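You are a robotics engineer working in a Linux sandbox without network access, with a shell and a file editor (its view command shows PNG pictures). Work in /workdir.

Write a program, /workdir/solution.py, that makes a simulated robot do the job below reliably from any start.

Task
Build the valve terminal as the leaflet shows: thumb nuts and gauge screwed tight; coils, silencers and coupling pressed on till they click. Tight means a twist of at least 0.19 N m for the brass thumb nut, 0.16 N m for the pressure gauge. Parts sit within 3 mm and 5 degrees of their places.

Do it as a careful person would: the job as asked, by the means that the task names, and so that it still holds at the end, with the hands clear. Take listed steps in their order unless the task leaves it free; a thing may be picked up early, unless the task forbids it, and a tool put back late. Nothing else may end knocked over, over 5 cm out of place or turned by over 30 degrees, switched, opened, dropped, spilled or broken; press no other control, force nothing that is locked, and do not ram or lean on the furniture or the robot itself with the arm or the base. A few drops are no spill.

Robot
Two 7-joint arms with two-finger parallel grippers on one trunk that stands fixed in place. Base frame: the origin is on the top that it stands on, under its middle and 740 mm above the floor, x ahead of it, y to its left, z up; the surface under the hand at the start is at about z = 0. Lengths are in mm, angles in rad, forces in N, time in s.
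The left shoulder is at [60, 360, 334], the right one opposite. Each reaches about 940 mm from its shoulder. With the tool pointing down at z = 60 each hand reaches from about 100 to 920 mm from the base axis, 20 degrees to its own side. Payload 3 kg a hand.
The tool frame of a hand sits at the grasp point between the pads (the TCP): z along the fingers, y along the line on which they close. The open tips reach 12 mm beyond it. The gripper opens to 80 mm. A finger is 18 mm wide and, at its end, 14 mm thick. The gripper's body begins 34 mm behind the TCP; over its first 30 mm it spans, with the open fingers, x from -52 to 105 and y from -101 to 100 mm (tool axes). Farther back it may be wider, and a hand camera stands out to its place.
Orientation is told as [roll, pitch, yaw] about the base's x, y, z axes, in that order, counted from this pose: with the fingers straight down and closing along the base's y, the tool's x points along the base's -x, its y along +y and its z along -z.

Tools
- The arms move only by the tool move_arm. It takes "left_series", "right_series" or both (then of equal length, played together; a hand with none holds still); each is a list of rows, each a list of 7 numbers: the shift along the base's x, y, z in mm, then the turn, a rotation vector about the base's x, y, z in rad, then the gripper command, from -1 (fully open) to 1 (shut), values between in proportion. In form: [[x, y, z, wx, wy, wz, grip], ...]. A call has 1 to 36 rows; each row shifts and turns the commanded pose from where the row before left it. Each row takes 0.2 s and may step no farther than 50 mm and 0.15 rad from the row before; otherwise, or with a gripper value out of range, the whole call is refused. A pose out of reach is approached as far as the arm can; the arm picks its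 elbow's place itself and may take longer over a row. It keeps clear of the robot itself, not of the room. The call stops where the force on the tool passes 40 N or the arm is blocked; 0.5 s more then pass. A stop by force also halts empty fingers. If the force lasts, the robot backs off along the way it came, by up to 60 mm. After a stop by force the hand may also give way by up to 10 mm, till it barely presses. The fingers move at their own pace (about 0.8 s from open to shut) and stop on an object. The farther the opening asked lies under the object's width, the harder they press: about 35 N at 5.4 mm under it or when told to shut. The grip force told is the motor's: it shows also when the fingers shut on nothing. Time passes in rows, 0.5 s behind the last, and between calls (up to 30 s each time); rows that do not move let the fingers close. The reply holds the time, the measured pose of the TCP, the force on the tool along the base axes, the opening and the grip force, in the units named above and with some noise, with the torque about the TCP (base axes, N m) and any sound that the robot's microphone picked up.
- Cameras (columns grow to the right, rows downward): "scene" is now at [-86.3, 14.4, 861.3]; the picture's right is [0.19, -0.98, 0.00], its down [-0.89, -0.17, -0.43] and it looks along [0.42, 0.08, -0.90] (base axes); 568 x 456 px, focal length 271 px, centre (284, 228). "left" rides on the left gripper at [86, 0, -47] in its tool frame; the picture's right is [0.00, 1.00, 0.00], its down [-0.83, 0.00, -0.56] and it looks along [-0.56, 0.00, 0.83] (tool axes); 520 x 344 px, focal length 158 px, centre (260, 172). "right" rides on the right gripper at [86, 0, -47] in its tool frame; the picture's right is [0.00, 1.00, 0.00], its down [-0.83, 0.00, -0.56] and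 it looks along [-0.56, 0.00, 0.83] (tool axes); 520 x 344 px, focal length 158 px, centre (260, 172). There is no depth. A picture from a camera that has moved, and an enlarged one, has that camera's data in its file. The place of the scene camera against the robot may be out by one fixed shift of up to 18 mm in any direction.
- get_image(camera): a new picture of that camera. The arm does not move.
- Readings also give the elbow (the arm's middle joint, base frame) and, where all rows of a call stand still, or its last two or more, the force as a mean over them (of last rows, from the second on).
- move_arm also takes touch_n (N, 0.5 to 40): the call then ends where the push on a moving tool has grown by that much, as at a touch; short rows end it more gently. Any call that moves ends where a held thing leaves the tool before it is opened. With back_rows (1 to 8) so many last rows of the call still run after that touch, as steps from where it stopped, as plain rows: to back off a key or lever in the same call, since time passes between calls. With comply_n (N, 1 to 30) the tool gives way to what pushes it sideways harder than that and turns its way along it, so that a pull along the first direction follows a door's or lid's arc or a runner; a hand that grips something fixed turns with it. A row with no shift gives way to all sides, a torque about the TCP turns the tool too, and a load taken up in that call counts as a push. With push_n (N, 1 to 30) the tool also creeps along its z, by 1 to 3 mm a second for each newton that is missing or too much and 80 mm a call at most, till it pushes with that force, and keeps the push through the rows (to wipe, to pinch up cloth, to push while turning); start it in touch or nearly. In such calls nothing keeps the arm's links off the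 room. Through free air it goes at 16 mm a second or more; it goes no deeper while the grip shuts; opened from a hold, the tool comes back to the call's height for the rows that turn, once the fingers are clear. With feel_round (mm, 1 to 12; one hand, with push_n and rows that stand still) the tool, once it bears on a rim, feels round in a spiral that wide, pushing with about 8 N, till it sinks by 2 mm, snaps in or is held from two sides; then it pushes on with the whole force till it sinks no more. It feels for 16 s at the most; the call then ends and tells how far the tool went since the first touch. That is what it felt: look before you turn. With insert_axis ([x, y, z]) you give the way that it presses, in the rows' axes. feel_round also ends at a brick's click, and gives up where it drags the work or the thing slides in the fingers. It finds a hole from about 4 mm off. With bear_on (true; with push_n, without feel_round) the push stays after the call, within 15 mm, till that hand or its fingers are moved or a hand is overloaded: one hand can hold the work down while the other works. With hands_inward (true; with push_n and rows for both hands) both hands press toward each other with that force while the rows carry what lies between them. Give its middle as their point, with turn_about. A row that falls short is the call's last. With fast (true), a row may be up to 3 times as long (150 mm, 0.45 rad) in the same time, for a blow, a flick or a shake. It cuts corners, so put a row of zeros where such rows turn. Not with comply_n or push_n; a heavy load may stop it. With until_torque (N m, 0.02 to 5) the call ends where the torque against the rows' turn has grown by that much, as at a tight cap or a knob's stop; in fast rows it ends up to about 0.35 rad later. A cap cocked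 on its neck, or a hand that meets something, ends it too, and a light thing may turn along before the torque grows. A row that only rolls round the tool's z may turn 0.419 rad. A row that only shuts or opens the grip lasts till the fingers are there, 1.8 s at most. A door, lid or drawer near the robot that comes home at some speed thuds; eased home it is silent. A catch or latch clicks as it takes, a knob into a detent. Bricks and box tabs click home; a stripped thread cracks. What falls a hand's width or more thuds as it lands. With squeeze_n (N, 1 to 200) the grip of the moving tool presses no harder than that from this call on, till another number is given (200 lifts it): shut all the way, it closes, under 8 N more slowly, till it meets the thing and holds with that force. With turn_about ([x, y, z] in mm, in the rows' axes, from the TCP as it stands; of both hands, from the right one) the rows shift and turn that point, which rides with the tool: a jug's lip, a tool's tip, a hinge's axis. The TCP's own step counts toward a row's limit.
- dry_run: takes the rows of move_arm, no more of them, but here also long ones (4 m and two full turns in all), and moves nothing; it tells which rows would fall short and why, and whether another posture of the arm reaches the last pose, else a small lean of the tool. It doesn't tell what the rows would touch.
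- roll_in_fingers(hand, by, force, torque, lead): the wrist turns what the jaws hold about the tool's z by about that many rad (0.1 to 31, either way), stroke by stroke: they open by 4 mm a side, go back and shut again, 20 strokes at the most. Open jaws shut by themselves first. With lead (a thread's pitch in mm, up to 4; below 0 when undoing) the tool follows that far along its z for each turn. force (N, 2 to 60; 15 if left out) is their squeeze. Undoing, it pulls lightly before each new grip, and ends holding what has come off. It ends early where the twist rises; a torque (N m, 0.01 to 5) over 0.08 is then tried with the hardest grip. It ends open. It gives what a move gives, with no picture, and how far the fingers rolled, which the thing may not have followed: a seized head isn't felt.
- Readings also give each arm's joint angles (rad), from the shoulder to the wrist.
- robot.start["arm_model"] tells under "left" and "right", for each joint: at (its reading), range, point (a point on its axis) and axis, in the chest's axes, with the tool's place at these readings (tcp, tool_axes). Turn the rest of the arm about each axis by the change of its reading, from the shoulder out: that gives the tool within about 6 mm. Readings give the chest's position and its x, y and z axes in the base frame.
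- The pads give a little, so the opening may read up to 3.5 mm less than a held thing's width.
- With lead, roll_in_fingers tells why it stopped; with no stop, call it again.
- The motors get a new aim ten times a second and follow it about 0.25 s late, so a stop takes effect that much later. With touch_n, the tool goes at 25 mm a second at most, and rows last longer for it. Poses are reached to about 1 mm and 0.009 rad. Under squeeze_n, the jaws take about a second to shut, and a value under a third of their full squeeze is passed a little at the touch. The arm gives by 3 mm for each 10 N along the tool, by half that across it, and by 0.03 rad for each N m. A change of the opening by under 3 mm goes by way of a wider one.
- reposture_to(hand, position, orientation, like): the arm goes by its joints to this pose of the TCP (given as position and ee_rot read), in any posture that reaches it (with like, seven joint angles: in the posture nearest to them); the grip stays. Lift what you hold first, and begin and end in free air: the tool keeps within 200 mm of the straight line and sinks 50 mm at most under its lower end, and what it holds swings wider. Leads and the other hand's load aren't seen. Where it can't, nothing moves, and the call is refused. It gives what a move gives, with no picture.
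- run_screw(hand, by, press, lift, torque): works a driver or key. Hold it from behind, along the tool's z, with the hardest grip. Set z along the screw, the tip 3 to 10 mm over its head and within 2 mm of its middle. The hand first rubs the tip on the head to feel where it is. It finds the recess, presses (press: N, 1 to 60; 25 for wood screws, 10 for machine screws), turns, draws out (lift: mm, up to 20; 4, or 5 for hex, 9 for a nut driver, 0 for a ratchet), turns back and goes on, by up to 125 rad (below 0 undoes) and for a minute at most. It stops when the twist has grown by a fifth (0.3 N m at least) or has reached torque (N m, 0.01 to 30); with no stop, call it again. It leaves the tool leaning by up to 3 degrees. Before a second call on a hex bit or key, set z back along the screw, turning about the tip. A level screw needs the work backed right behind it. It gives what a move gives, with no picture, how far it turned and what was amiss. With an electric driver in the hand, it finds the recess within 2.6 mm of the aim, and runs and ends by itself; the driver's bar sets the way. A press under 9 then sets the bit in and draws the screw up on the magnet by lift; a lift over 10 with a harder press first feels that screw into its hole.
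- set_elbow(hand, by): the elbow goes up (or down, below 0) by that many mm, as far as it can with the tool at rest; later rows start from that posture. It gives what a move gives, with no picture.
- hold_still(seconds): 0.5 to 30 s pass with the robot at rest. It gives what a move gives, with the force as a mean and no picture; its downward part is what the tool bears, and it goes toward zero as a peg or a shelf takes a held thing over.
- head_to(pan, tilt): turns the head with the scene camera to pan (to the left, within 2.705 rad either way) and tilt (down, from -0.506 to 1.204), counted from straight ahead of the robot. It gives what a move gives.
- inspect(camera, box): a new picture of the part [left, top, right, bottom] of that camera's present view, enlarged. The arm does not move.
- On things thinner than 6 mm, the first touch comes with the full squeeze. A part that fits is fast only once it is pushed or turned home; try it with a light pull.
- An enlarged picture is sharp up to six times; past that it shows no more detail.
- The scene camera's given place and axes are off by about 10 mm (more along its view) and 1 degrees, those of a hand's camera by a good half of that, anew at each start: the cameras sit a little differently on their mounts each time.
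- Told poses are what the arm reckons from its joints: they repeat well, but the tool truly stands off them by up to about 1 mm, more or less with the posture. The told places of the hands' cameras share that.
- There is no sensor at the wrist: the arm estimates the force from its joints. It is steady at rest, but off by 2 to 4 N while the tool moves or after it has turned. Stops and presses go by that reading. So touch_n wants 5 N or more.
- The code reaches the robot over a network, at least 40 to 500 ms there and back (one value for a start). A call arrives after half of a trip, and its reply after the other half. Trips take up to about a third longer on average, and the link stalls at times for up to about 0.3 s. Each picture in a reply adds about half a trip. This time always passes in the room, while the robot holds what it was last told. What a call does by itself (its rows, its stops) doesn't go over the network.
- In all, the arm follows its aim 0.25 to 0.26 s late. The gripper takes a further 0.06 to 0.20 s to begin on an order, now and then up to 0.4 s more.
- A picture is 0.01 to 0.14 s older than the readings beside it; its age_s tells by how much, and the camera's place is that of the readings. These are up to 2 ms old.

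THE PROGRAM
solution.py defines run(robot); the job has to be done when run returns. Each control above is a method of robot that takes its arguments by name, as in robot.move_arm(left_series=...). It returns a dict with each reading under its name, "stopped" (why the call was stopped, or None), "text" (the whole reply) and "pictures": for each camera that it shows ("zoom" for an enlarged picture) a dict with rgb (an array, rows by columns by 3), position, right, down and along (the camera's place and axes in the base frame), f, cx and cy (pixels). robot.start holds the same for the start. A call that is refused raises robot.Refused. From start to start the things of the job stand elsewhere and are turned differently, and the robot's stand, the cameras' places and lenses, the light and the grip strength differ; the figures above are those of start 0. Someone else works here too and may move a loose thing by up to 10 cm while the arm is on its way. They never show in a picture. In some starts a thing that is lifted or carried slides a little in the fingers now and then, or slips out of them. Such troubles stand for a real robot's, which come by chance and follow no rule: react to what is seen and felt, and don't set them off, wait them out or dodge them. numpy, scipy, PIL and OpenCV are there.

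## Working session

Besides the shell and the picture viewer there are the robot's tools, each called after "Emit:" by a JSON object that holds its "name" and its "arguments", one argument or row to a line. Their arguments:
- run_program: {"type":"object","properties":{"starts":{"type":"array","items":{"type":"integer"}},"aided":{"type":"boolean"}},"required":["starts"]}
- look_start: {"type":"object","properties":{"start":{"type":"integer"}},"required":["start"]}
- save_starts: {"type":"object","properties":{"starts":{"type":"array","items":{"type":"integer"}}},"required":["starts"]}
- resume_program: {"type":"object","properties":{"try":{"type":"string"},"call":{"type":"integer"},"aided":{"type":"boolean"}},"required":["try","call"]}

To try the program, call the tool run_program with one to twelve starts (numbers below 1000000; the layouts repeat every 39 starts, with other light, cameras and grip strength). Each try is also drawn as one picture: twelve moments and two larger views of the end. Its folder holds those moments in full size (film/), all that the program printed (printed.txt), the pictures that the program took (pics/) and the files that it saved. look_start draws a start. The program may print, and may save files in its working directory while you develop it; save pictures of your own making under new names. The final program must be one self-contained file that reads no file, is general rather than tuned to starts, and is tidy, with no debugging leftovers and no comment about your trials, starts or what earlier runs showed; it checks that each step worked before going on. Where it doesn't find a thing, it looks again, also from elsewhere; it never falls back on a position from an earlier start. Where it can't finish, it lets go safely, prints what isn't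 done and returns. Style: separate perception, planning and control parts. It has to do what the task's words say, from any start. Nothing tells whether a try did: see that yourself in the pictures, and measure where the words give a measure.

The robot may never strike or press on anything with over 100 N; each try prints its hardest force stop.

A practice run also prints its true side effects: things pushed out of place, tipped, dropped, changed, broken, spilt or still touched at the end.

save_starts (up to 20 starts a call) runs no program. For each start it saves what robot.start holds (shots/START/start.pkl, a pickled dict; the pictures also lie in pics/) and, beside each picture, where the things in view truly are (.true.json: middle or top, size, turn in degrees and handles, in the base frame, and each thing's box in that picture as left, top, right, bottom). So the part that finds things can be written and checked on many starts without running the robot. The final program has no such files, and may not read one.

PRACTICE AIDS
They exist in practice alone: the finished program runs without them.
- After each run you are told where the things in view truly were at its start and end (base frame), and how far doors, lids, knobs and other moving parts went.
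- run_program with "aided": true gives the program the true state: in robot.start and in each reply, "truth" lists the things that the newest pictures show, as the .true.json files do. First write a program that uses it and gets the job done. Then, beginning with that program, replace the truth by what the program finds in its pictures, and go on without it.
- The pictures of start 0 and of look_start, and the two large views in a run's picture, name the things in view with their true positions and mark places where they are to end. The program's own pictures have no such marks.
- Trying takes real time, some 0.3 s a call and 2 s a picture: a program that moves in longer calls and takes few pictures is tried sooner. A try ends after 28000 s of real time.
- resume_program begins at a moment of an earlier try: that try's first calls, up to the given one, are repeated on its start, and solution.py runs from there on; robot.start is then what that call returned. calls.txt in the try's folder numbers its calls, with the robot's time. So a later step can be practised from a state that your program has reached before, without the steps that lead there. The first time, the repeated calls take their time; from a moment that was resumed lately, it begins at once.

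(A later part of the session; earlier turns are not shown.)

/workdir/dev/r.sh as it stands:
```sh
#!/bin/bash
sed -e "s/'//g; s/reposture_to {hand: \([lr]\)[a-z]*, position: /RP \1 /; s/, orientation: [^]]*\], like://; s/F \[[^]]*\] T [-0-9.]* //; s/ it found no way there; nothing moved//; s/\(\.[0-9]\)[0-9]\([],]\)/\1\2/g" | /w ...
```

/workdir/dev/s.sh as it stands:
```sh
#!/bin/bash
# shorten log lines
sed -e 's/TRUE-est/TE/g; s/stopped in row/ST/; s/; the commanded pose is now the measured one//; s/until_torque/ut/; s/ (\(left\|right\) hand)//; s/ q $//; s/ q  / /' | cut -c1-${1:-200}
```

```bash
cd /workdir && grep -n "^==" runs/045_start27/out.txt | head -30; sed -n 436,640p runs/045_start27/out.txt | grep -v "inspect\|dry ok\|reposture_to" | dev/r.sh 175 | cut -c1-175 | tail -105
```

```text
90:== put_on 0 seal plate call 73 t87
150:== put_on 1 seal plate call 119 t194
178:== put_on 2 seal plate call 139 t229
216:== put_on 3 seal plate call 169 t268
260:== put_on 4 solenoid valve call 205 t325
297:== put_on 5 solenoid valve call 234 t379
323:== put_on 6 blanking block call 252 t412
425:== put_on 7 solenoid valve call 333 t546
486:== put_on 8 clamp bar call 379 t653
533:== put_on 9 thumb nut call 416 t716
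561:== screw 10 thumb nut call 436 t740
591:== put_on 10 thumb nut call 463 t814
896:== screw 11 thumb nut call 709 t1284
  #376 t650  {left: 10, push_n: 8, comply_n: 3} [254.2, -216.4, 53.5] [0.005, -0.003, -1.5] o 55.8 q [0.9, 0.7, 0.4, 2.0, -0.4, 0.6, -0.1]
  #377 t652  {left: 1} [254.2, -216.2, 53.4] [0.005, -0.002, -1.581] o 69.8
  #378 t653  {left: 4} [254.2, -215.9, 112.0] [0.005, -0.003, -1.5] o 69.8
fit_seated: valve(254.8,-216.8,32.0 y-0.3 t0.0 m1.00) -> valve(255.4,-217.2,32.1 y-0.6 t0.1 m0.96) TE [0.2 0.8 0.5] y-90.0 t0 
== put_on 8 clamp bar call 379 t653
  #386 t674  {right: 28} [169.9, -716.2, 220.4] [0.0, 0.0, 1.574] o 80.0 q [-1.5, -0.4, 0.2, 2.8, 0.1, 0.7, -2.9]
take_stock: bar(274.0,-560.5,0.0 y179.7 t0.0 m0.99) holder(170.6,-418.0,0.0 y89.9 t0.0 m1.01) thing(20.7,-394.8,0.0 y0.0 t0.0 m0.00) cpu3.1
plan: clamp bar of 1: right cost 6.7 bar(274.0,-560.5,0.0 y179.7 t0.0 m0.99) [369.0,-561.0,13.5 h180 l0] w16 o34.0 c0.0 cpu1.2
  #390 t682  {right: 12} [368.6, -560.5, 115.7] [0.002, -0.004, 3.1] o 34.1 q [0.1, -0.1, -0.7, 2.8, -0.1, 0.4, -3.6]
take_stock: bar(272.8,-561.3,0.1 y179.7 t0.2 m1.00) cpu0.8
plan: clamp bar of 1: right cost 6.7 bar(272.8,-561.3,0.1 y179.7 t0.2 m1.00) [367.9,-561.8,13.5 h180 l0] w16 o34.0 c0.0 cpu0.8
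  #392 t687  {right: 4} [367.6, -561.8, 28.0] [0.0, -0.004, 3.1] o 34.1
fit_resting: bar(272.8,-561.3,0.1 y179.7 t0.2 m1.00) -> bar(273.1,-561.0,0.1 y179.7 t0.3 m0.95) TE [ 0.9  1.  -0.1] y180.0 t0 
fit[fetch]: bar(273.1,-561.0,0.1 y179.7 t0.3 m0.95) -> bar(272.8,-561.1,0.1 y179.7 t0.4 m0.99)  TE [ 1.2  1.1 -0.1] y180.0 t0
  #394 t688  {right: 1} [367.5, -561.8, 28.4] [0.0, -0.004, 3.1] o 34.1
  #395 t690  {right: 4, touch_n: 8} [367.5, -561.4, 13.8] [0.0, -0.002, 3.1] o 34.1
  #396 t691  {right: 1} [367.5, -561.4, 13.8] [0.0, -0.002, 3.1] o 15.8
  #397 t692  {right: 5} [367.4, -561.1, 116.5] [0.0, 0.0, 3.138] o 15.8
  #404 t703  {right: 1} [238.4, -55.4, 116.7] [-0.003, 0.005, -1.571] o 16.1
  #405 t704  {right: 1} [238.5, -55.0, 112.6] [-0.004, 0.003, -1.574] o 16.1
fit_load: bar(-94.7,0.0,13.9 y-180.0 t179.7 m1.00) -> bar(-94.7,-0.0,13.9 y-180.0 t179.7 m0.05) TE [  5.9   1.7 -14.4] y-87.0 t9 
  #407 t706  {right: 4, touch_n: 8} [238.2, -55.3, 99.7] [-0.004, 0.004, -1.572] o 16.1
  #408 t706  {right: 1, touch_n: 8} [238.5, -56.0, 99.6] [-0.005, 0.003, -1.574] o 16.1
  #409 t710  {right: 15, push_n: 8, comply_n: 3} [240.6, -55.8, 77.9] [-0.014, -0.002, -1.578] o 15.8 q [-0.4, 0.3, 1.2, 2.8, -0.9, 0.4, -3.0]
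  #410 t712  {right: 6, push_n: 8, comply_n: 3} [240.5, -55.5, 73.7] [-0.013, -0.003, -1.576] o 15.8
  #411 t713  {right: 1} [240.4, -55.5, 73.7] [-0.012, -0.005, -1.567] o 29.8
  #412 t715  {right: 3} [240.0, -55.7, 113.2] [-0.012, -0.004, -1.585] o 29.8
fit_seated: bar(238.0,-150.6,60.0 y89.9 t0.0 m1.00) -> None TE [7.  0.6 5. ] y-87.0 t4 
  #415 t716  {right: 4} [292.9, -55.8, 168.9] [0.002, -0.001, -2.103] o 29.8
fit_seated: bar(238.0,-150.6,60.0 y89.9 t0.0 m1.00) -> bar(239.0,-151.0,59.5 y89.2 t0.1 m0.79) TE [7.  0.6 5. ] y-87.0 t4 
== put_on 9 thumb nut call 416 t716
plan: thumb nut of 2: right cost 0.9 nut(414.6,111.0,0.0 y44.1 t0.0 m0.98) [414.6,111.0,15.5 h75 l0] w24.5 o42.5 c0.0 
  #418 t722  {right: 21} [414.4, 110.5, 116.5] [0.005, 0.0, 1.295] o 42.8 q [0.4, 0.5, 0.5, 2.1, -0.4, 0.7, -0.1]
take_stock: nut(412.8,110.0,0.0 y45.1 t0.0 m0.97) 
plan: thumb nut of 1: right cost 1.0 nut(412.8,110.0,0.0 y45.1 t0.0 m0.97) [412.8,110.0,15.5 h75 l0] w24.5 o42.5 c0.0 
  #420 t724  {right: 4} [412.6, 110.3, 33.5] [0.005, 0.0, 1.307] o 42.8
fit_resting: nut(412.8,110.0,0.0 y45.1 t0.0 m0.97) -> nut(413.0,110.0,0.0 y37.5 t0.0 m0.93) TE [1.  1.  0.5] y-128.0 t0 
fit[fetch]: nut(413.0,110.0,0.0 y37.5 t0.0 m0.93) -> nut(412.9,110.0,0.0 y29.5 t0.0 m0.98)  TE [1.1 1.  0.5] y-128.0 t0
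  #422 t725  {right: 1} [412.6, 110.4, 34.7] [0.005, 0.0, 1.307] o 42.8
  #423 t726  {right: 5, touch_n: 8} [412.4, 110.0, 14.6] [0.007, 0.0, 1.307] o 42.8
  #424 t727  {right: 1, touch_n: 8} [412.5, 110.1, 14.9] [0.005, 0.0, 1.307] o 42.8
  #425 t728  {right: 1} [412.6, 110.1, 15.0] [-0.004, -0.004, 1.307] o 23.9
  #426 t730  {right: 5} [411.8, 109.5, 115.9] [-0.002, -0.002, 1.305] o 23.9
  #428 t732  {right: 6} [238.5, -43.3, 116.4] [0.004, 0.0, 1.167] o 23.9
  #429 t733  {right: 1} [237.6, -43.0, 111.5] [0.004, 0.0, 1.169] o 23.9
fit_load: nut(-0.0,-0.0,14.9 y180.0 t180.0 m1.00) -> nut(0.3,0.0,14.9 y180.0 t180.0 m1.00) TE [ 0.6  1.3 -0.1] y-135.0 t0 
  #431 t734  {right: 3, touch_n: 8} [237.6, -42.1, 99.6] [0.004, 0.0, 1.169] o 23.9
  #432 t735  {right: 1, touch_n: 8} [238.8, -42.0, 99.3] [0.004, 0.0, 1.176] o 23.9
  #433 t737  {right: 9, push_n: 8, comply_n: 3} [238.8, -42.5, 88.9] [0.002, 0.0, 1.176] o 23.6 q [0.3, 0.1, 0.7, 2.8, -0.2, 0.3, -0.0]
  #434 t738  {right: 1} [238.8, -42.6, 88.9] [0.004, 0.0, 1.176] o 38.8
  #435 t740  {right: 3} [238.2, -42.5, 112.8] [0.004, -0.001, 1.176] o 38.8
fit_seated: nut(238.3,-42.6,68.0 y-0.1 t0.0 m1.00) -> nut(238.4,-43.0,73.9 y-0.1 t0.1 m0.95) TE [0.7 0.6 5.5] y-129.0 t0 
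== screw 10 thumb nut call 436 t740
stroke: right [238.3,-42.6,83.5 h-133 l0] o32.5 a4.4 c2.2 
  #438 t745  {right: 20} [237.4, -42.4, 112.5] [0.002, 0.004, -2.318] o 32.5 q [0.5, -0.1, 0.5, 2.8, 0.1, 0.3, -3.0]
  #439 t746  {right: 1} [237.0, -42.6, 105.0] [0.001, 0.004, -2.321] o 32.5
  #440 t748  {right: 5, touch_n: 8} [237.7, -42.3, 88.4] [0.001, 0.002, -2.321] o 32.5
  #441 t748  {right: 1, touch_n: 8} [237.6, -42.3, 88.6] [0.001, 0.004, -2.321] o 32.5
  #442 t749  {right: 1, touch_n: 8} [238.4, -42.6, 89.2] [0.001, 0.002, -2.321] o 32.5
  #443 t750  {right: 4} [237.9, -43.0, 89.3] [0.001, 0.002, -2.323] o 24.2
  #444 t753  {right: 11} [238.5, -41.8, 88.6] [0.003, -0.002, -0.438] o 23.6 q [0.8, 0.1, 0.2, 2.8, -0.1, 0.3, 1.5]
  #445 t758  {right: 14} [237.6, -43.2, 88.1] [0.002, 0.002, -2.321] o 24.2 q [0.4, 0.1, 0.6, 2.8, -0.2, 0.3, -2.8]
  #446 t761  {right: 11} [238.2, -41.7, 87.8] [0.007, 0.003, -0.443] o 23.6 q [0.8, 0.1, 0.3, 2.8, -0.0, 0.2, 1.5]
  #447 t766  {right: 14} [238.0, -43.3, 87.2] [0.004, -0.002, -2.319] o 24.2 q [0.3, 0.1, 0.7, 2.8, -0.2, 0.3, -2.8]
  #448 t768  {right: 11} [240.1, -42.4, 87.2] [0.007, 0.0, -0.441] o 24.2 q [0.7, 0.1, 0.3, 2.8, -0.1, 0.2, 1.5]
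  #449 t773  {right: 14} [237.7, -43.3, 87.1] [0.005, 0.004, -2.315] o 23.6 q [0.3, 0.1, 0.7, 2.8, -0.2, 0.3, -2.8]
  #450 t776  {right: 11} [240.4, -42.7, 86.5] [0.009, -0.002, -0.443] o 23.6 q [0.7, 0.1, 0.3, 2.8, -0.1, 0.2, 1.6]
  #451 t781  {right: 14} [238.1, -43.0, 86.4] [0.005, 0.0, -2.316] o 24.2 q [0.2, 0.1, 0.8, 2.8, -0.2, 0.3, -2.7]
  #452 t783  {right: 11} [238.4, -42.1, 86.1] [0.007, 0.004, -0.442] o 23.6 q [0.7, 0.1, 0.3, 2.8, -0.1, 0.2, 1.5]
  #453 t788  {right: 14} [237.7, -43.2, 85.5] [0.005, 0.0, -2.321] o 24.2 q [0.2, 0.1, 0.8, 2.8, -0.3, 0.3, -2.7]
  #454 t790  {right: 11} [238.3, -41.5, 85.1] [0.005, -0.002, -0.438] o 23.6 q [0.7, 0.1, 0.3, 2.8, -0.1, 0.2, 1.6]
  #455 t795  {right: 14} [238.1, -43.2, 84.6] [0.007, 0.0, -2.323] o 24.2 q [0.2, 0.1, 0.8, 2.8, -0.3, 0.3, -2.7]
  #456 t798  {right: 11} [239.8, -42.5, 84.6] [0.005, 0.0, -0.444] o 24.2 q [0.7, 0.1, 0.3, 2.8, -0.1, 0.2, 1.6]
  #457 t803  {right: 14} [237.6, -43.2, 83.7] [0.005, 0.002, -2.3] o 23.9 q [0.1, 0.1, 0.8, 2.8, -0.3, 0.3, -2.7]
  #458 t806  {right: 11} [239.7, -42.4, 83.5] [0.007, -0.002, -0.447] o 23.6 q [0.7, 0.1, 0.3, 2.8, -0.1, 0.2, 1.6]
  #459 t810  {right: 14} [237.7, -43.2, 83.6] [0.005, 0.0, -2.318] o 24.2 q [0.1, 0.1, 0.9, 2.8, -0.4, 0.3, -2.6]
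  #460 t811  {right: 2} [237.4, -42.3, 83.6] [0.003, 0.0, -2.934] o 24.2
  #461 t813  {right: 1} [237.3, -42.3, 83.6] [0.003, 0.0, -2.935] o 32.2
  #462 t814  {right: 3} [237.3, -42.8, 113.6] [0.002, 0.0, -2.935] o 32.2
fit_seated: nut(238.3,-42.6,68.0 y-0.1 t0.0 m1.00) -> nut(238.8,-43.0,68.6 y-0.1 t0.1 m0.91) TE [0.7 0.6 0.5] y15.0 t0 
== put_on 10 thumb nut call 463 t814
plan: thumb nut of 1: left cost 22.9 nut(65.6,-241.6,0.0 y120.9 t0.0 m0.96) [65.6,-235.0,18.2 h-90 l35] w24.5 o42.5 c2.7 cpu2.6
  #478 t851  {left: 1} [65.5, -235.2, 120.1] [0.002, -0.607, -1.5] o 42.8
take_stock: silencer(32.6,-176.2,-0.0 y-158.1 t0.0 m0.86) nut(66.0,-241.6,0.0 y122.1 t0.0 m0.98) cpu1.0
plan: thumb nut of 1: left cost 23.3 nut(66.0,-241.6,0.0 y122.1 t0.0 m0.98) [66.0,-234.9,18.2 h-90 l35] w24.5 o42.5 c4.7 cpu1.9
  #480 t855  {left: 4} [66.5, -234.7, 38.8] [0.001, -0.609, -1.573] o 42.8
fit_resting: nut(66.0,-241.6,0.0 y122.1 t0.0 m0.98) -> nut(65.6,-241.9,0.0 y122.0 t0.0 m0.52) TE [-0.6  1.9  0.5] y-119.0 t0 
fit[fetch]: nut(65.6,-241.9,0.0 y122.0 t0.0 m0.52) -> nut(66.0,-241.5,0.0 y122.4 t0.0 m0.75)  TE [-1.   1.5  0.5] y-119.0 t0
  #482 t856  {left: 1} [66.6, -234.5, 39.0] [0.002, -0.607, -1.571] o 42.8
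  #483 t858  {left: 6, touch_n: 8} [66.0, -234.5, 18.8] [0.002, -0.607, -1.571] o 42.8
  #484 t859  {left: 1} [66.1, -234.5, 18.9] [0.002, -0.607, -1.571] o 23.9
  #485 t861  {left: 5} [66.7, -234.2, 120.8] [0.002, -0.605, -1.571] o 23.9
  #491 t871  {left: 1} [243.4, -253.4, 120.6] [0.002, -0.608, -2.361] o 23.9
  #492 t872  {left: 1} [243.6, -253.2, 115.2] [0.003, -0.608, -2.361] o 23.9
fit_load: nut(4.9,-0.0,19.4 y180.0 t145.2 m1.00) -> nut(4.9,0.0,19.4 y180.0 t145.2 m0.74) TE [1.4 1.2 0. ] y-160.0 t1 
  #494 t874  {left: 4, touch_n: 8} [243.8, -253.4, 103.6] [0.003, -0.608, -2.361] o 23.9
  #495 t876  {left: 9, push_n: 8, comply_n: 3} [242.7, -254.1, 98.9] [0.007, -0.592, -2.351] o 23.9 q [0.4, 0.8, 0.8, 2.0, -0.0, 0.3, -1.3]
  #496 t878  {left: 7, push_n: 8, comply_n: 3} [242.7, -254.2, 98.9] [0.007, -0.592, -2.351] o 23.9
  #497 t884  {left: 6, push_n: 10, feel_round: 3} [241.8, -252.9, 98.2] [0.031, -0.597, -2.354] o 23.9 the left tool went since the first touch: [-0.8, 1.6, -0.6] ST 6: it san
fit_load: nut(4.9,0.0,19.4 y180.0 t145.2 m0.74) -> nut(4.9,0.0,19.4 y180.0 t145.2 m0.74) TE [1.8 1.1 0.1] y-157.0 t3 
trying again: the thumb nut stays 5.4 mm short of its seat
  #499 t885  {left: 2} [242.1, -252.4, 120.8] [0.0, -0.595, -2.354] o 23.9
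  #501 t887  {left: 6} [245.8, -258.4, 120.1] [-0.009, -0.611, 3.138] o 23.9
  #502 t888  {left: 1} [244.9, -258.9, 115.5] [-0.004, -0.609, 3.136] o 23.9
fit_load: nut(4.9,0.0,19.4 y180.0 t145.2 m0.74) -> nut(5.0,0.0,19.4 y180.0 t145.2 m0.76) TE [ 1.1 -0.2 -0.2] y157.0 t3 
```

```bash
cd /workdir && sed -n 420,495p src/d_planning.py; grep -n "^def \|^class " src/c_perception.py
```

```text
def squared(load):
    """The load as the closing pads leave it: midway between them, and square to them."""
    across = max((sign * load.pose[:3, axis] for axis in range(3) for sign in (-1, 1)), key=lambda way: way[1])
    frame = moved(load.pose, turn=np.cross(across, (0, 1, 0)), about=(0, 0, 0))
    return Thing(load.kind, moved(frame, (0, -carried(frame, load.kind.middle)[1], 0)), load.match)


def skew(load):
    """The angle by which the tool leans against the axis of its load."""
    return angle_between(load.pose[:3, 2], (0, 0, -1))


def pinches(thing):
    """Where the pads can close on a thing: on which point, along which bearing, and to which width."""
    part = thing.kind
    core, axis = carried(thing.pose, (0, 0, np.mean(part.zone))), thing.pose[:3, 2]
    if part.period:
        return [(core, bearing(thing.pose[:3, k]), width) for k, width in part.widths.items()
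                if abs(thing.pose[2, k]) < 0.5]
    if abs(axis[2]) > 0.99:
        return [(core, way, part.widths[1]) for way in np.arange(12) * PI / 12]
    by_its_ends = [(thing.middle, bearing(axis), part.size[2])] if abs(axis[2]) < 0.15 else []
    return [(core, bearing(axis) + PI / 2, part.widths[1])] + by_its_ends


def grasps(thing, leans=(0,), dodges=((0, 0),)):
    """Ways to take a thing with the tool leaning by the given angles. The pads close level, or nearly so.

    A dodge is a twist, with which the pads close askew to long sides and turn them square, and a shift off the middle.
    """
    part, upright = thing.kind, thing.tilt() < 0.3
    floor = max(thing.points()[:, 2].min(), 0)
    top = carried(thing.pose, [(0, 0, z) for z in part.zone])[:, 2].max() + (8 if part.period and not upright else 0)
    rolls = (0,) if upright or part.period else (0, 0.2, -0.2)
    for (core, way, width), side, lean, roll in itertools.product(pinches(thing), (-1, 1), leans, rolls):
        tool = moved(tool_pose(core, way + side * PI / 2, lean), turn=roll * thing.pose[:3, 2])
        if upright and lean == 0:
            tools = [(1.2 * rank, moved(tool, carried(thing.pose, (0, 0, hold)) - core) @ pose((along, 0, 0)))
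                     for rank, (along, hold) in enumerate(part.holds)]
        else:
            tool = moved(tool, -(3 if lean < 0.8 else 6) * tool[:3, 2])
            tip = carried(tool, finger_corners(width + 10))[:, 2].min()
            least = max(floor + 1.2 - tip, 2.5 - carried(tool, HAND_POINTS)[:, 2].min(), 0)
            tools = [(max(tip + lift + 7 - top, 0) + (lift - least) / 3, raised(tool, lift))
                     for lift in (least, least + 6) if tip + lift < top - 2.5 - (lift - least)]
        long_sides = part.period and width < 30
        for (cost, tool), (twist, shift) in itertools.product(tools, dodges):
            tool = moved(tool, shift * (3 if long_sides else np.cos(lean)) * level(heading_of(tool)))
            if (long_sides or not twist) and gaps(HAND_BODY, carried(inv(tool), thing.points())).min() > 3:
                cost += 30 * abs(lean) / np.ptp(part.zone) + 20 * abs(roll) + 12 * abs(twist) + abs(shift)
                span = (width + 18 * abs(np.sin(twist))) / np.cos(twist)
                yield Grasp(moved(tool, turn=(0, 0, twist)), span, width, as_held(thing, tool), cost)


def roomiest_grasps(room, thing):
    """The grasps of a round thing on its end that leave the hand the most room, with the tool leaning either way."""
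    part = thing.kind
    if part.period or abs(thing.pose[2, 2]) < 0.99:
        return
    width, axis = part.widths[1], carried(thing.pose, [(0, 0, z) for z in np.arange(*part.zone)[3:-2]])

    def placed(heading, lean, shift, height):
        return tool_pose(thing.middle * (1, 1, 0) + shift * level(heading) + (0, 0, height), heading, lean)

    def want_of_room(numbers):
        tool = placed(*numbers)
        hand = carried(tool, np.vstack([HAND_POINTS, finger_corners(width + 8)]))
        off_pads = gaps([box((-9, 9), (-40, 40), (-8, TIP))], carried(inv(tool), axis)).min()
        return -min(trunk_gap(hand), room.gap(HAND_BODY + fingers(width + 8), tool), 1.5 * hand[:, 2].min(),
                    gaps(HAND_BODY, carried(inv(tool), thing.points())).min(), 4 - off_pads)

    for leans, shifts in (((-0.8, -0.2), (-15, 0)), ((0.6, 1.05), (0, 15))):
        bounds = (-4, 4), leans, shifts, (12, part.size[2] + 12)
        best = differential_evolution(want_of_room, bounds, maxiter=45, recombination=0.9, seed=RANDOM, polish=False).x
        yield Grasp(placed(*best), width, width, as_held(thing, placed(*best)), 12)

5:def colour_shares(colours):
15:def table_grey(colours):
24:def camera_pose(picture):
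32:class View:
63:def expected_edges(kind, eye, grain):
79:def hidden(points, eye, things):
88:def find_edges(view, kind, frame, reach, others=()):
123:def fit_pose(views, thing, leeway, others=(), axes=np.eye(3), reach=4.0, pivot=None):
149:def best_first(scored):
157:class Ground:
322:def find_manifold(views, low, high, yaws):
346:def find_leaflet(ground, manifold):
360:def usual_leaflet(manifold):
365:def calibrate(views, sightings, manifold, manifold_leeway):
402:def calibrate_closely(views, sightings, manifold):
416:def best_fit(views, readings, others, least):
423:def fit_resting(views, thing, others):
434:def fit_load(views, tool, load):
448:def fit_seated(views, thing, others):
459:class Bench:
```

```bash
cd /workdir && sed -n 1,330p src/c_perception.py
```

```text
# ======================================================================================================================
# Perception
# ======================================================================================================================

def colour_shares(colours):
    """How far each colour (1 = the table's grey) is pale, dark, yellow, green, red and blue, on a new first axis."""
    hsv = cv2.cvtColor(colours.reshape(-1, 1, 3).astype(np.float32), cv2.COLOR_RGB2HSV)
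    hue, saturation, value = hsv.reshape(-1, 3).T
    vivid = ramp(saturation, 0.25, 0.42) * ramp(saturation * value, 0.07, 0.15)
    dark = (1 - vivid) * (1 - ramp(value, 0.38, 0.6))
    hues = [vivid * ((hue - low) % 360 < width) for low, width in ((22, 58), (80, 100), (290, 92), (180, 110))]
    return np.stack([1 - vivid - dark, dark, *hues]).reshape(6, *colours.shape[:-1])


def table_grey(colours):
    """The colour that the table has in the present light: the middle one of those that are bright and greyest."""
    bright = colours[colours.min(1) > 45]
    if len(bright) < 100:
        return np.full(3, 150, np.float32)
    greyness = bright.min(1) / bright.max(1)
    return np.median(bright[greyness > min(np.quantile(greyness, 0.7) - 0.1, 0.72)], axis=0)


def camera_pose(picture):
    """Where a picture says that it was taken from: x to its right, y down, z along the view."""
    frame = pose(picture["position"])
    axes = np.array([picture["right"], picture["down"], picture["along"]], float).T
    frame[:3, :3] = Rotation.from_matrix(axes).as_matrix()
    return frame


class View:
    """A picture with its camera. Screens, (solids, pose) each, are the parts of the robot that stand in the way."""

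    def __init__(self, picture, correction, screens):
        self.told = camera_pose(picture)
        self.pose = self.told @ correction
        self.focal, self.centre = picture["f"], np.array([picture["cx"], picture["cy"]]) - 0.5
        rgb = cv2.GaussianBlur(np.asarray(picture["rgb"], np.float32), (0, 0), 0.6)
        coarse = rgb[2::4, 2::4]
        pixels = np.indices(coarse.shape[:2])[::-1].reshape(2, -1).T * 4 + 2
        targets = carried(self.pose, np.c_[pixels - self.centre, np.full(len(pixels), self.focal)])
        free = np.ones(len(pixels), bool)
        for solids, frame in screens:
            free &= cast(solids, carried(inv(frame), self.pose[:3, 3]), carried(inv(frame), targets))[1] < 0
        free = cv2.erode(free.reshape(coarse.shape[:2]).astype(np.uint8), np.ones((3, 3), np.uint8))
        self.layers = np.dstack([rgb / table_grey(coarse[free > 0]),
                                 cv2.resize(free, rgb.shape[1::-1], interpolation=cv2.INTER_NEAREST)])

    def sample(self, points):
        """The colours at a grid of points in the room, and whether the picture shows each."""
        local = carried(inv(self.pose), points)
        pixels = self.centre + self.focal * local[..., :2] / np.maximum(local[..., 2:], 1e-3)
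        values = cv2.remap(self.layers, np.clip(pixels, -9, 9999).astype(np.float32), None, cv2.INTER_LINEAR)
        return values[..., :3], values[..., 3] > 0.99


# Edges of a model that were looked for in a picture: the points (in the model's frame), the normals of the planes
# through the eye in which the picture has them, their weights (0 where none was found), and a pixel's size there.
Edges = namedtuple("Edges", "points normals weights grain")


def expected_edges(kind, eye, grain):
    """The points of a model at which the eye should see a change of colour, the way along and the way across the
    edge at each, and the colours on both sides."""
    lines = [outline(solid, eye) for solid in kind.solids]
    points, ways = (np.vstack(column) for column in zip(*lines))
    on_box = np.concatenate([np.full(len(line[0]), not solid.round) for solid, line in zip(kind.solids, lines)])
    across = unit(np.cross(points - eye, ways))
    offsets = np.array([-2 * grain, -0.08, 0, 0.08, 2 * grain])
    reach, met = cast(kind.solids, eye, (points + offsets[:, None, None] * across).reshape(-1, 3))
    reach, met = reach.reshape(5, -1), met.reshape(5, -1)
    colours = kind.colours[met]
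    keep = ((1 - reach[2]) * norm(points - eye, axis=1) < 0.4) & (colours[0] == colours[1]) & (colours[3] == colours[4])
    keep &= (colours[1] != colours[3]) | on_box
    return points[keep], ways[keep], across[keep], colours[1, keep], colours[3, keep]


def hidden(points, eye, things):
    """Which of the points lie behind one of the things."""
    behind = np.zeros(len(points), bool)
    for thing in things:
        back = inv(thing.pose)
        behind |= cast(thing.kind.solids, carried(back, eye), carried(back, points))[0] < 0.99
    return behind


def find_edges(view, kind, frame, reach, others=()):
    """Looks for the edges of a model within some reach of where its pose puts them. Other things may hide some."""
    eye = carried(inv(frame), view.pose[:3, 3])
    grain = max(carried(inv(view.pose) @ frame, kind.middle)[2], 40) / view.focal
    points, ways, across, before, behind = expected_edges(kind, eye, min(grain, 0.6))
    step = max(0.7 * grain, reach / 14)
    count = int(max(reach / step, 3)) + 5
    offsets = np.arange(-count, count + 1) * step
    lines = points[:, None] + offsets[:, None] * across[:, None]
    samples = [view.sample(carried(frame, lines + aside * ways[:, None])) for aside in (-0.4, 0, 0.4)]
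    colours, shown = np.mean([sample[0] for sample in samples], 0), samples[1][1]
    if kind is MANIFOLD:  # its metal glares, and so do the dots on it
        colours /= np.maximum(colours.max((1, 2), keepdims=True), 1)

    def likeness(wanted, other):
        shares = np.concatenate([colour_shares(colours), np.ones((1, *shown.shape))])
        rows = np.arange(len(points))
        unlike = np.where(((wanted == ANY) & (other != PALE))[:, None], 1 - 0.6 * shares[other, rows], 1)
        return shares[wanted, rows] * unlike * shown

    slope = norm(colours[:, 5:-1] + colours[:, 4:-2] - colours[:, 2:-4] - colours[:, 1:-5], axis=2) / 2
    left, middle, right = slope[:, :-2], slope[:, 1:-1], slope[:, 2:]
    contrast = middle / (colours[:, 4:-4].max(2) + 0.2)
    fitting = likeness(before, behind)[:, 1:-7] * likeness(behind, before)[:, 7:-1]
    merit = fitting * np.sqrt(np.minimum(contrast, 1)) * (1 - 0.5 * np.abs(offsets[4:-4]) / offsets[-5])
    merit *= (middle >= left) & (middle > right) & (contrast > 0.07) & (fitting > 0.15)
    best = (np.arange(len(points)), merit.argmax(1))
    peak = (left[best] - right[best]) / np.minimum(2 * (left[best] - 2 * middle[best] + right[best]), -1e-6)
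    found = points + (offsets[4:-4][best[1]] + np.clip(peak, -0.5, 0.5) * step)[:, None] * across
    faint = (before == behind) | (np.isin(before, (PALE, ANY)) & np.isin(behind, (PALE, ANY)))
    weights = (merit[best] > 0) * np.where(faint, 0.4, 1.0)
    keep = shown[:, count - 3:count + 4].all(1) & ~hidden(carried(frame, points), view.pose[:3, 3], others)
    return Edges(points[keep], unit(np.cross(found - eye, ways))[keep] @ frame[:3, :3].T, weights[keep], grain)


def fit_pose(views, thing, leeway, others=(), axes=np.eye(3), reach=4.0, pivot=None):
    """Refines the pose of a thing until its edges lie on those of the pictures.

    leeway: how far it may be off, as three shifts and three turns along the given axes.
    pivot:  the point in its own frame about which it may be turned, if that is not its middle.
    """
    kind, frame, leeway = thing.kind, thing.pose, np.array(leeway, float)
    change, pivot = np.zeros(6), kind.middle if pivot is None else pivot
    for search in (reach, reach, reach / 2, 1.2, 0.8):
        edges = [find_edges(view, kind, frame, search, others) for view in views]
        points, normals, weights = (np.concatenate([each[k] for each in edges]) for k in range(3))
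        if np.count_nonzero(weights) < 10:
            return Thing(kind, thing.pose, 0.0)
        eyes = np.concatenate([each.normals @ view.pose[:3, 3] for each, view in zip(edges, views)])
        tolerance = max(0.35, max(each.grain for each in edges))
        for scale in np.geomspace(max(search, tolerance), max(search / 4, 0.6 * tolerance), 5):
            placed = carried(frame, points)
            misses = np.sum(normals * placed, 1) - eyes
            slopes = np.c_[normals @ axes, np.cross(placed - carried(frame, pivot), normals) @ axes]
            trust = weights / (1 + (misses / scale) ** 2) ** 2 / tolerance ** 2
            change -= np.linalg.solve(slopes.T * trust @ slopes + np.diag(leeway ** -2),
                                      slopes.T * trust @ misses + change / leeway ** 2)
            frame = moved(thing.pose, axes @ change[:3], axes @ change[3:], carried(thing.pose, pivot))
    return Thing(kind, frame, np.mean((weights > 0) * (1 - ramp(np.abs(misses), tolerance, 2 * tolerance))))


def best_first(scored):
    return sorted(scored, key=lambda each: -each[0])


# A patch of one colour in a Ground: its middle cell, the bearing of its length, its area and all its cells.
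Seed = namedtuple("Seed", "colour cell way area cells")


class Ground:
    """Pictures from one place, laid flat on a level plane as a map of colours in which things are recognised."""

    CELL = 1.25
    HALO, RIM = 6, 12  # the layers of merit behind those of the six colours
    NUDGES = np.array(list(itertools.product(range(-3, 4), repeat=2)))

    def __init__(self, views, low, high, height=0.0):
        self.eye, self.low, self.height = views[0].pose[:3, 3], np.array(low[:2], float), height
        self.shape = tuple(np.ceil((np.array(high[:2]) - self.low) / self.CELL).astype(int))
        colours, self.shown = np.ones((*self.shape, 3), np.float32), np.zeros(self.shape, bool)
        rims = np.zeros(self.shape, np.float32)
        points = self.point(np.moveaxis(np.indices(self.shape), 0, -1))
        for view in views:
            tile, shown = view.sample(points)
            bright = np.log(tile.max(2) + 0.2)
            slope = np.hypot(cv2.Sobel(bright, -1, 1, 0), cv2.Sobel(bright, -1, 0, 1))
            colours[shown], rims[shown] = tile[shown], (slope * ~self.widened(~shown, 3))[shown]
            self.shown |= shown
        self.shares, self.brightness = colour_shares(colours), np.log(colours.max(2) + 0.2)
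        self.merit = np.concatenate([1.6 * self.shares - 0.6, -0.8 * self.shares,
                                     [cv2.blur(ramp(rims, 0.1, 0.5), (2, 2)) * 0.6 - 0.2]]) * self.shown
        self.merit[PALE] = 0.7 * (self.shares[PALE] - 1) * self.shown
        self.open = self.shown.copy()

    def point(self, cells):
        cells = np.asarray(cells)
        return np.concatenate([self.low + cells * self.CELL, np.full((*cells.shape[:-1], 1), self.height)], -1)

    def along_sight(self, points, z):
        """Where the lines of sight through the points cross a height."""
        rays = points - self.eye
        return self.eye + rays * (z - self.eye[2]) / np.minimum(rays[..., 2:], -1)

    def widened(self, mask, by):
        size = 2 * round(by / self.CELL) + 1
        return cv2.dilate(mask.astype(np.uint8), cv2.getStructuringElement(cv2.MORPH_ELLIPSE, (size, size))) > 0

    def render(self, thing):
        """The cells around a thing, the solid that each shows (-1 for none), and the height at which it does."""
        corners = (self.along_sight(carried(thing.pose, thing.kind.corners), self.height)[:, :2] - self.low) / self.CELL
        low = np.clip(corners.min(0) - 4, 0, np.array(self.shape) - 1).astype(int)
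        high = np.clip(corners.max(0) + 5, low + 1, self.shape).astype(int)
        cells = np.moveaxis(np.indices(high - low), 0, -1) + low
        back = inv(thing.pose)
        reach, met = cast(thing.kind.solids, carried(back, self.eye), carried(back, self.point(cells).reshape(-1, 3)))
        return cells, met.reshape(high - low), (self.eye[2] + reach * (self.height - self.eye[2])).reshape(high - low)

    def shows(self, points):
        """Which of the points lie in what the pictures show."""
        cells = np.round((self.along_sight(points, self.height)[:, :2] - self.low) / self.CELL).astype(int)
        inside = np.clip(cells, 0, np.array(self.shape) - 1)
        return self.shown[tuple(inside.T)] & (cells == inside).all(1)

    def explain(self, thing, margin=2.5):
        """Marks what a known thing covers, so that nothing else is recognised in it but on the manifold's bare top."""
        cells, met, heights = self.render(thing)
        bare = (thing.kind is MANIFOLD) & (met == 0) & (heights > MANIFOLD_TOP - 0.5)
        rows, columns = cells[self.widened((met >= 0) & self.widened(~bare, 1.3), margin)].T
        self.open[rows, columns] = False
        self.merit[:, rows, columns] = 0

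    def score(self, thing, seed=None):
        """Slides a thing to where it covers its own colours best, beginning with its patch of the seed's colour on
        the seed. Gives the area that it explains there, and the thing."""
        cells, met, heights = self.render(thing)
        colours, body = thing.kind.colours[met], met >= 0
        vivid = (colours != PALE) & (colours != ANY)
        anchor = vivid if seed is None else colours == seed.colour
        if anchor.sum() < 6 or (seed and anchor.sum() > 5 * seed.area):
            return 0.0, Thing(thing.kind, thing.pose, 0.0)
        outside = ~self.widened(body, 1.3)
        masks = [(colour, colours == colour) for colour in set(thing.kind.colours) - {PALE, ANY}]
        masks += [(self.HALO + colour, self.widened(mask, 3.8) & outside) for colour, mask in masks]
        masks += [(PALE, (colours == PALE) & ~self.widened(vivid, 1.3)),
                  (self.RIM, (colours != ANY) & self.widened(~body, 1.3))]
        spots = np.vstack([cells[mask] for _, mask in masks])
        layers = np.concatenate([np.full(mask.sum(), layer) for layer, mask in masks])
        shift = np.round(seed.cell - cells[anchor].mean(0)).astype(int) if seed else np.zeros(2, int)
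        for _ in range(25):
            inside = ((spots + shift >= 3) & (spots + shift < np.array(self.shape) - 3)).all(1)
            places = (spots[inside] + shift) @ (self.shape[1], 1)
            totals = self.merit.take(layers[inside] * self.shown.size + places
                                     + (self.NUDGES @ (self.shape[1], 1))[:, None]).sum(1)
            nudge = self.NUDGES[np.argmax(totals - 0.05 * norm(self.NUDGES, axis=1))]
            shift = shift + nudge
            if np.abs(nudge).max() < 3 or totals.max() < 0:
                break
        visible = self.open.take(places[(layers[inside] > PALE) & (layers[inside] < self.HALO)]).sum()
        nearness = (self.eye[2] - heights[vivid].mean()) / (self.eye[2] - self.height)
        frame = moved(thing.pose, (*(shift * self.CELL * nearness), 0))
        return totals.max(), Thing(thing.kind, frame, totals.max() / (max(visible, 0.5 * vivid.sum()) + 20))

    def polish(self, thing, swing):
        """The best score of a thing over ever finer turns about the vertical."""
        best = self.score(thing)
        while swing * thing.kind.size.max() > 2:
            tries = [moved(best[1].pose, turn=(0, 0, turn), about=best[1].middle) for turn in (-swing, swing)]
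            best = best_first([best] + [self.score(Thing(thing.kind, frame)) for frame in tries])[0]
            swing /= 2
        return best

    def seeds(self, colour):
        """The patches of a colour that nothing explains yet, the largest first. Long thin yellow ones are tape."""
        mask = (self.shares[colour] > 0.5) & self.open
        masks = [~self.widened(~self.widened(mask, 2.5), 2.5)]
        if colour == YELLOW:
            thick = self.widened(~self.widened(~(mask | self.holes(mask)), 6.3), 6.3)
            masks = [thick, mask & ~self.widened(thick, 1.3)]
        seeds = []
        for thin, mask in enumerate(masks):
            count, labels, stats, _ = cv2.connectedComponentsWithStats(mask.astype(np.uint8))
            for label, (left, top, width, height, area) in zip(range(1, count), stats[1:]):
                if area >= 12 and not (thin and max(width, height) * self.CELL > 60):
                    cells = np.argwhere(labels[top:top + height, left:left + width] == label) + (top, left)
                    way = bearing(np.linalg.eigh(np.cov(cells.T))[1][:, 1])
                    seeds.append(Seed(colour, cells.mean(0), way, area, cells))
        return sorted(seeds, key=lambda seed: -seed.area)

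    def holes(self, mask):
        _, labels, stats, _ = cv2.connectedComponentsWithStats((~mask).astype(np.uint8), connectivity=4)
        return stats[labels, cv2.CC_STAT_AREA] * self.CELL ** 2 < 200

    def readings(self, seed, kinds, floors):
        """What a patch may be, the likeliest first. The usual way of resting is favoured, and always among them."""
        scored, usual = [], {}
        for kind in (kind for kind in kinds if seed.colour in kind.colours):
            heights = floors(kind, self.along_sight(self.point(seed.cell), 20), 30)
            for order, (floor, rest) in enumerate(itertools.product(heights, kind.rests)):
                period = kind.period if abs(rest[2, 2]) > 0.99 else 2 * PI
                spot = self.along_sight(self.point(seed.cell), floor + kind.middle[2])
                tries = [self.score(Thing(kind, pose((*spot[:2], floor), (0, 0, seed.way + yaw)) @ rest), seed)
                         for yaw in np.arange(0, max(period - 0.1, 0.1), PI / 6)]
                tries = [self.polish(thing, PI / 12 if period else 0)
                         for _, thing in best_first(tries)[:1 if order else 3] if thing.match > 0.2 * bool(order)]
                for area, thing in best_first(tries)[:3 if kind is VALVE else 1]:
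                    usual.setdefault(kind, thing)
                    if order:
                        area, thing.match = 0.9 * area, 0.82 * thing.match
                    if thing.match > 0.42 and floor in floors(kind, thing.middle, 0):
                        scored.append((area, thing))
        likely = [thing for area, thing in best_first(scored)[:6] if area > 0.7 * best_first(scored)[0][0]]
        return list(dict.fromkeys(likely + [usual.get(thing.kind, thing) for thing in likely]))

    def recognise(self, kinds, floors, judge):
        """The things that the coloured patches show. The judge tells which reading of a patch is right, if any."""
        found, strange = [], {}
        for colour in (GREEN, RED, YELLOW, BLUE, DARK, DARK, YELLOW):
            for seed in self.seeds(colour)[:25]:
                if self.open[tuple(seed.cells.T)].mean() < 0.4 or tuple(seed.cell) in strange:
                    continue
                readings = self.readings(seed, kinds, floors)
                thing = readings and judge(readings)
                if thing:
                    found.append(thing)
                    self.explain(thing)
                else:
                    strange[tuple(seed.cell)] = seed
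        for seed in strange.values():
            shadow = seed.colour == DARK and np.median(self.brightness[tuple(seed.cells.T)]) > np.log(0.47)
            if seed.area > 60 and seed.colour != YELLOW and self.open[tuple(seed.cells.T)].mean() > 0.6 and not shadow:
                found.append(Thing(CLUTTER, pose((*self.along_sight(self.point(seed.cell), 10)[:2], 0)), 0.0))
        return found


def find_manifold(views, low, high, yaws):
    """Finds the manifold by the dark dots of its stations and its ports. None if it does not show.

    A camera that is off in height makes it look larger or smaller; it is then told as nearer or farther.
    """
    ground = Ground(views, low, high, MANIFOLD_TOP)
    darker = cv2.GaussianBlur(ground.brightness, (0, 0), 5.0) - cv2.GaussianBlur(ground.brightness, (0, 0), 1.6)
    coloured = cv2.GaussianBlur(ground.shares[YELLOW:].sum(0), (0, 0), 4.0)
    dots, busy = np.clip(darker / 0.15, -1, 1) * ground.shown - 3 * coloured, ramp(np.abs(darker), 0.02, 0.15)
```

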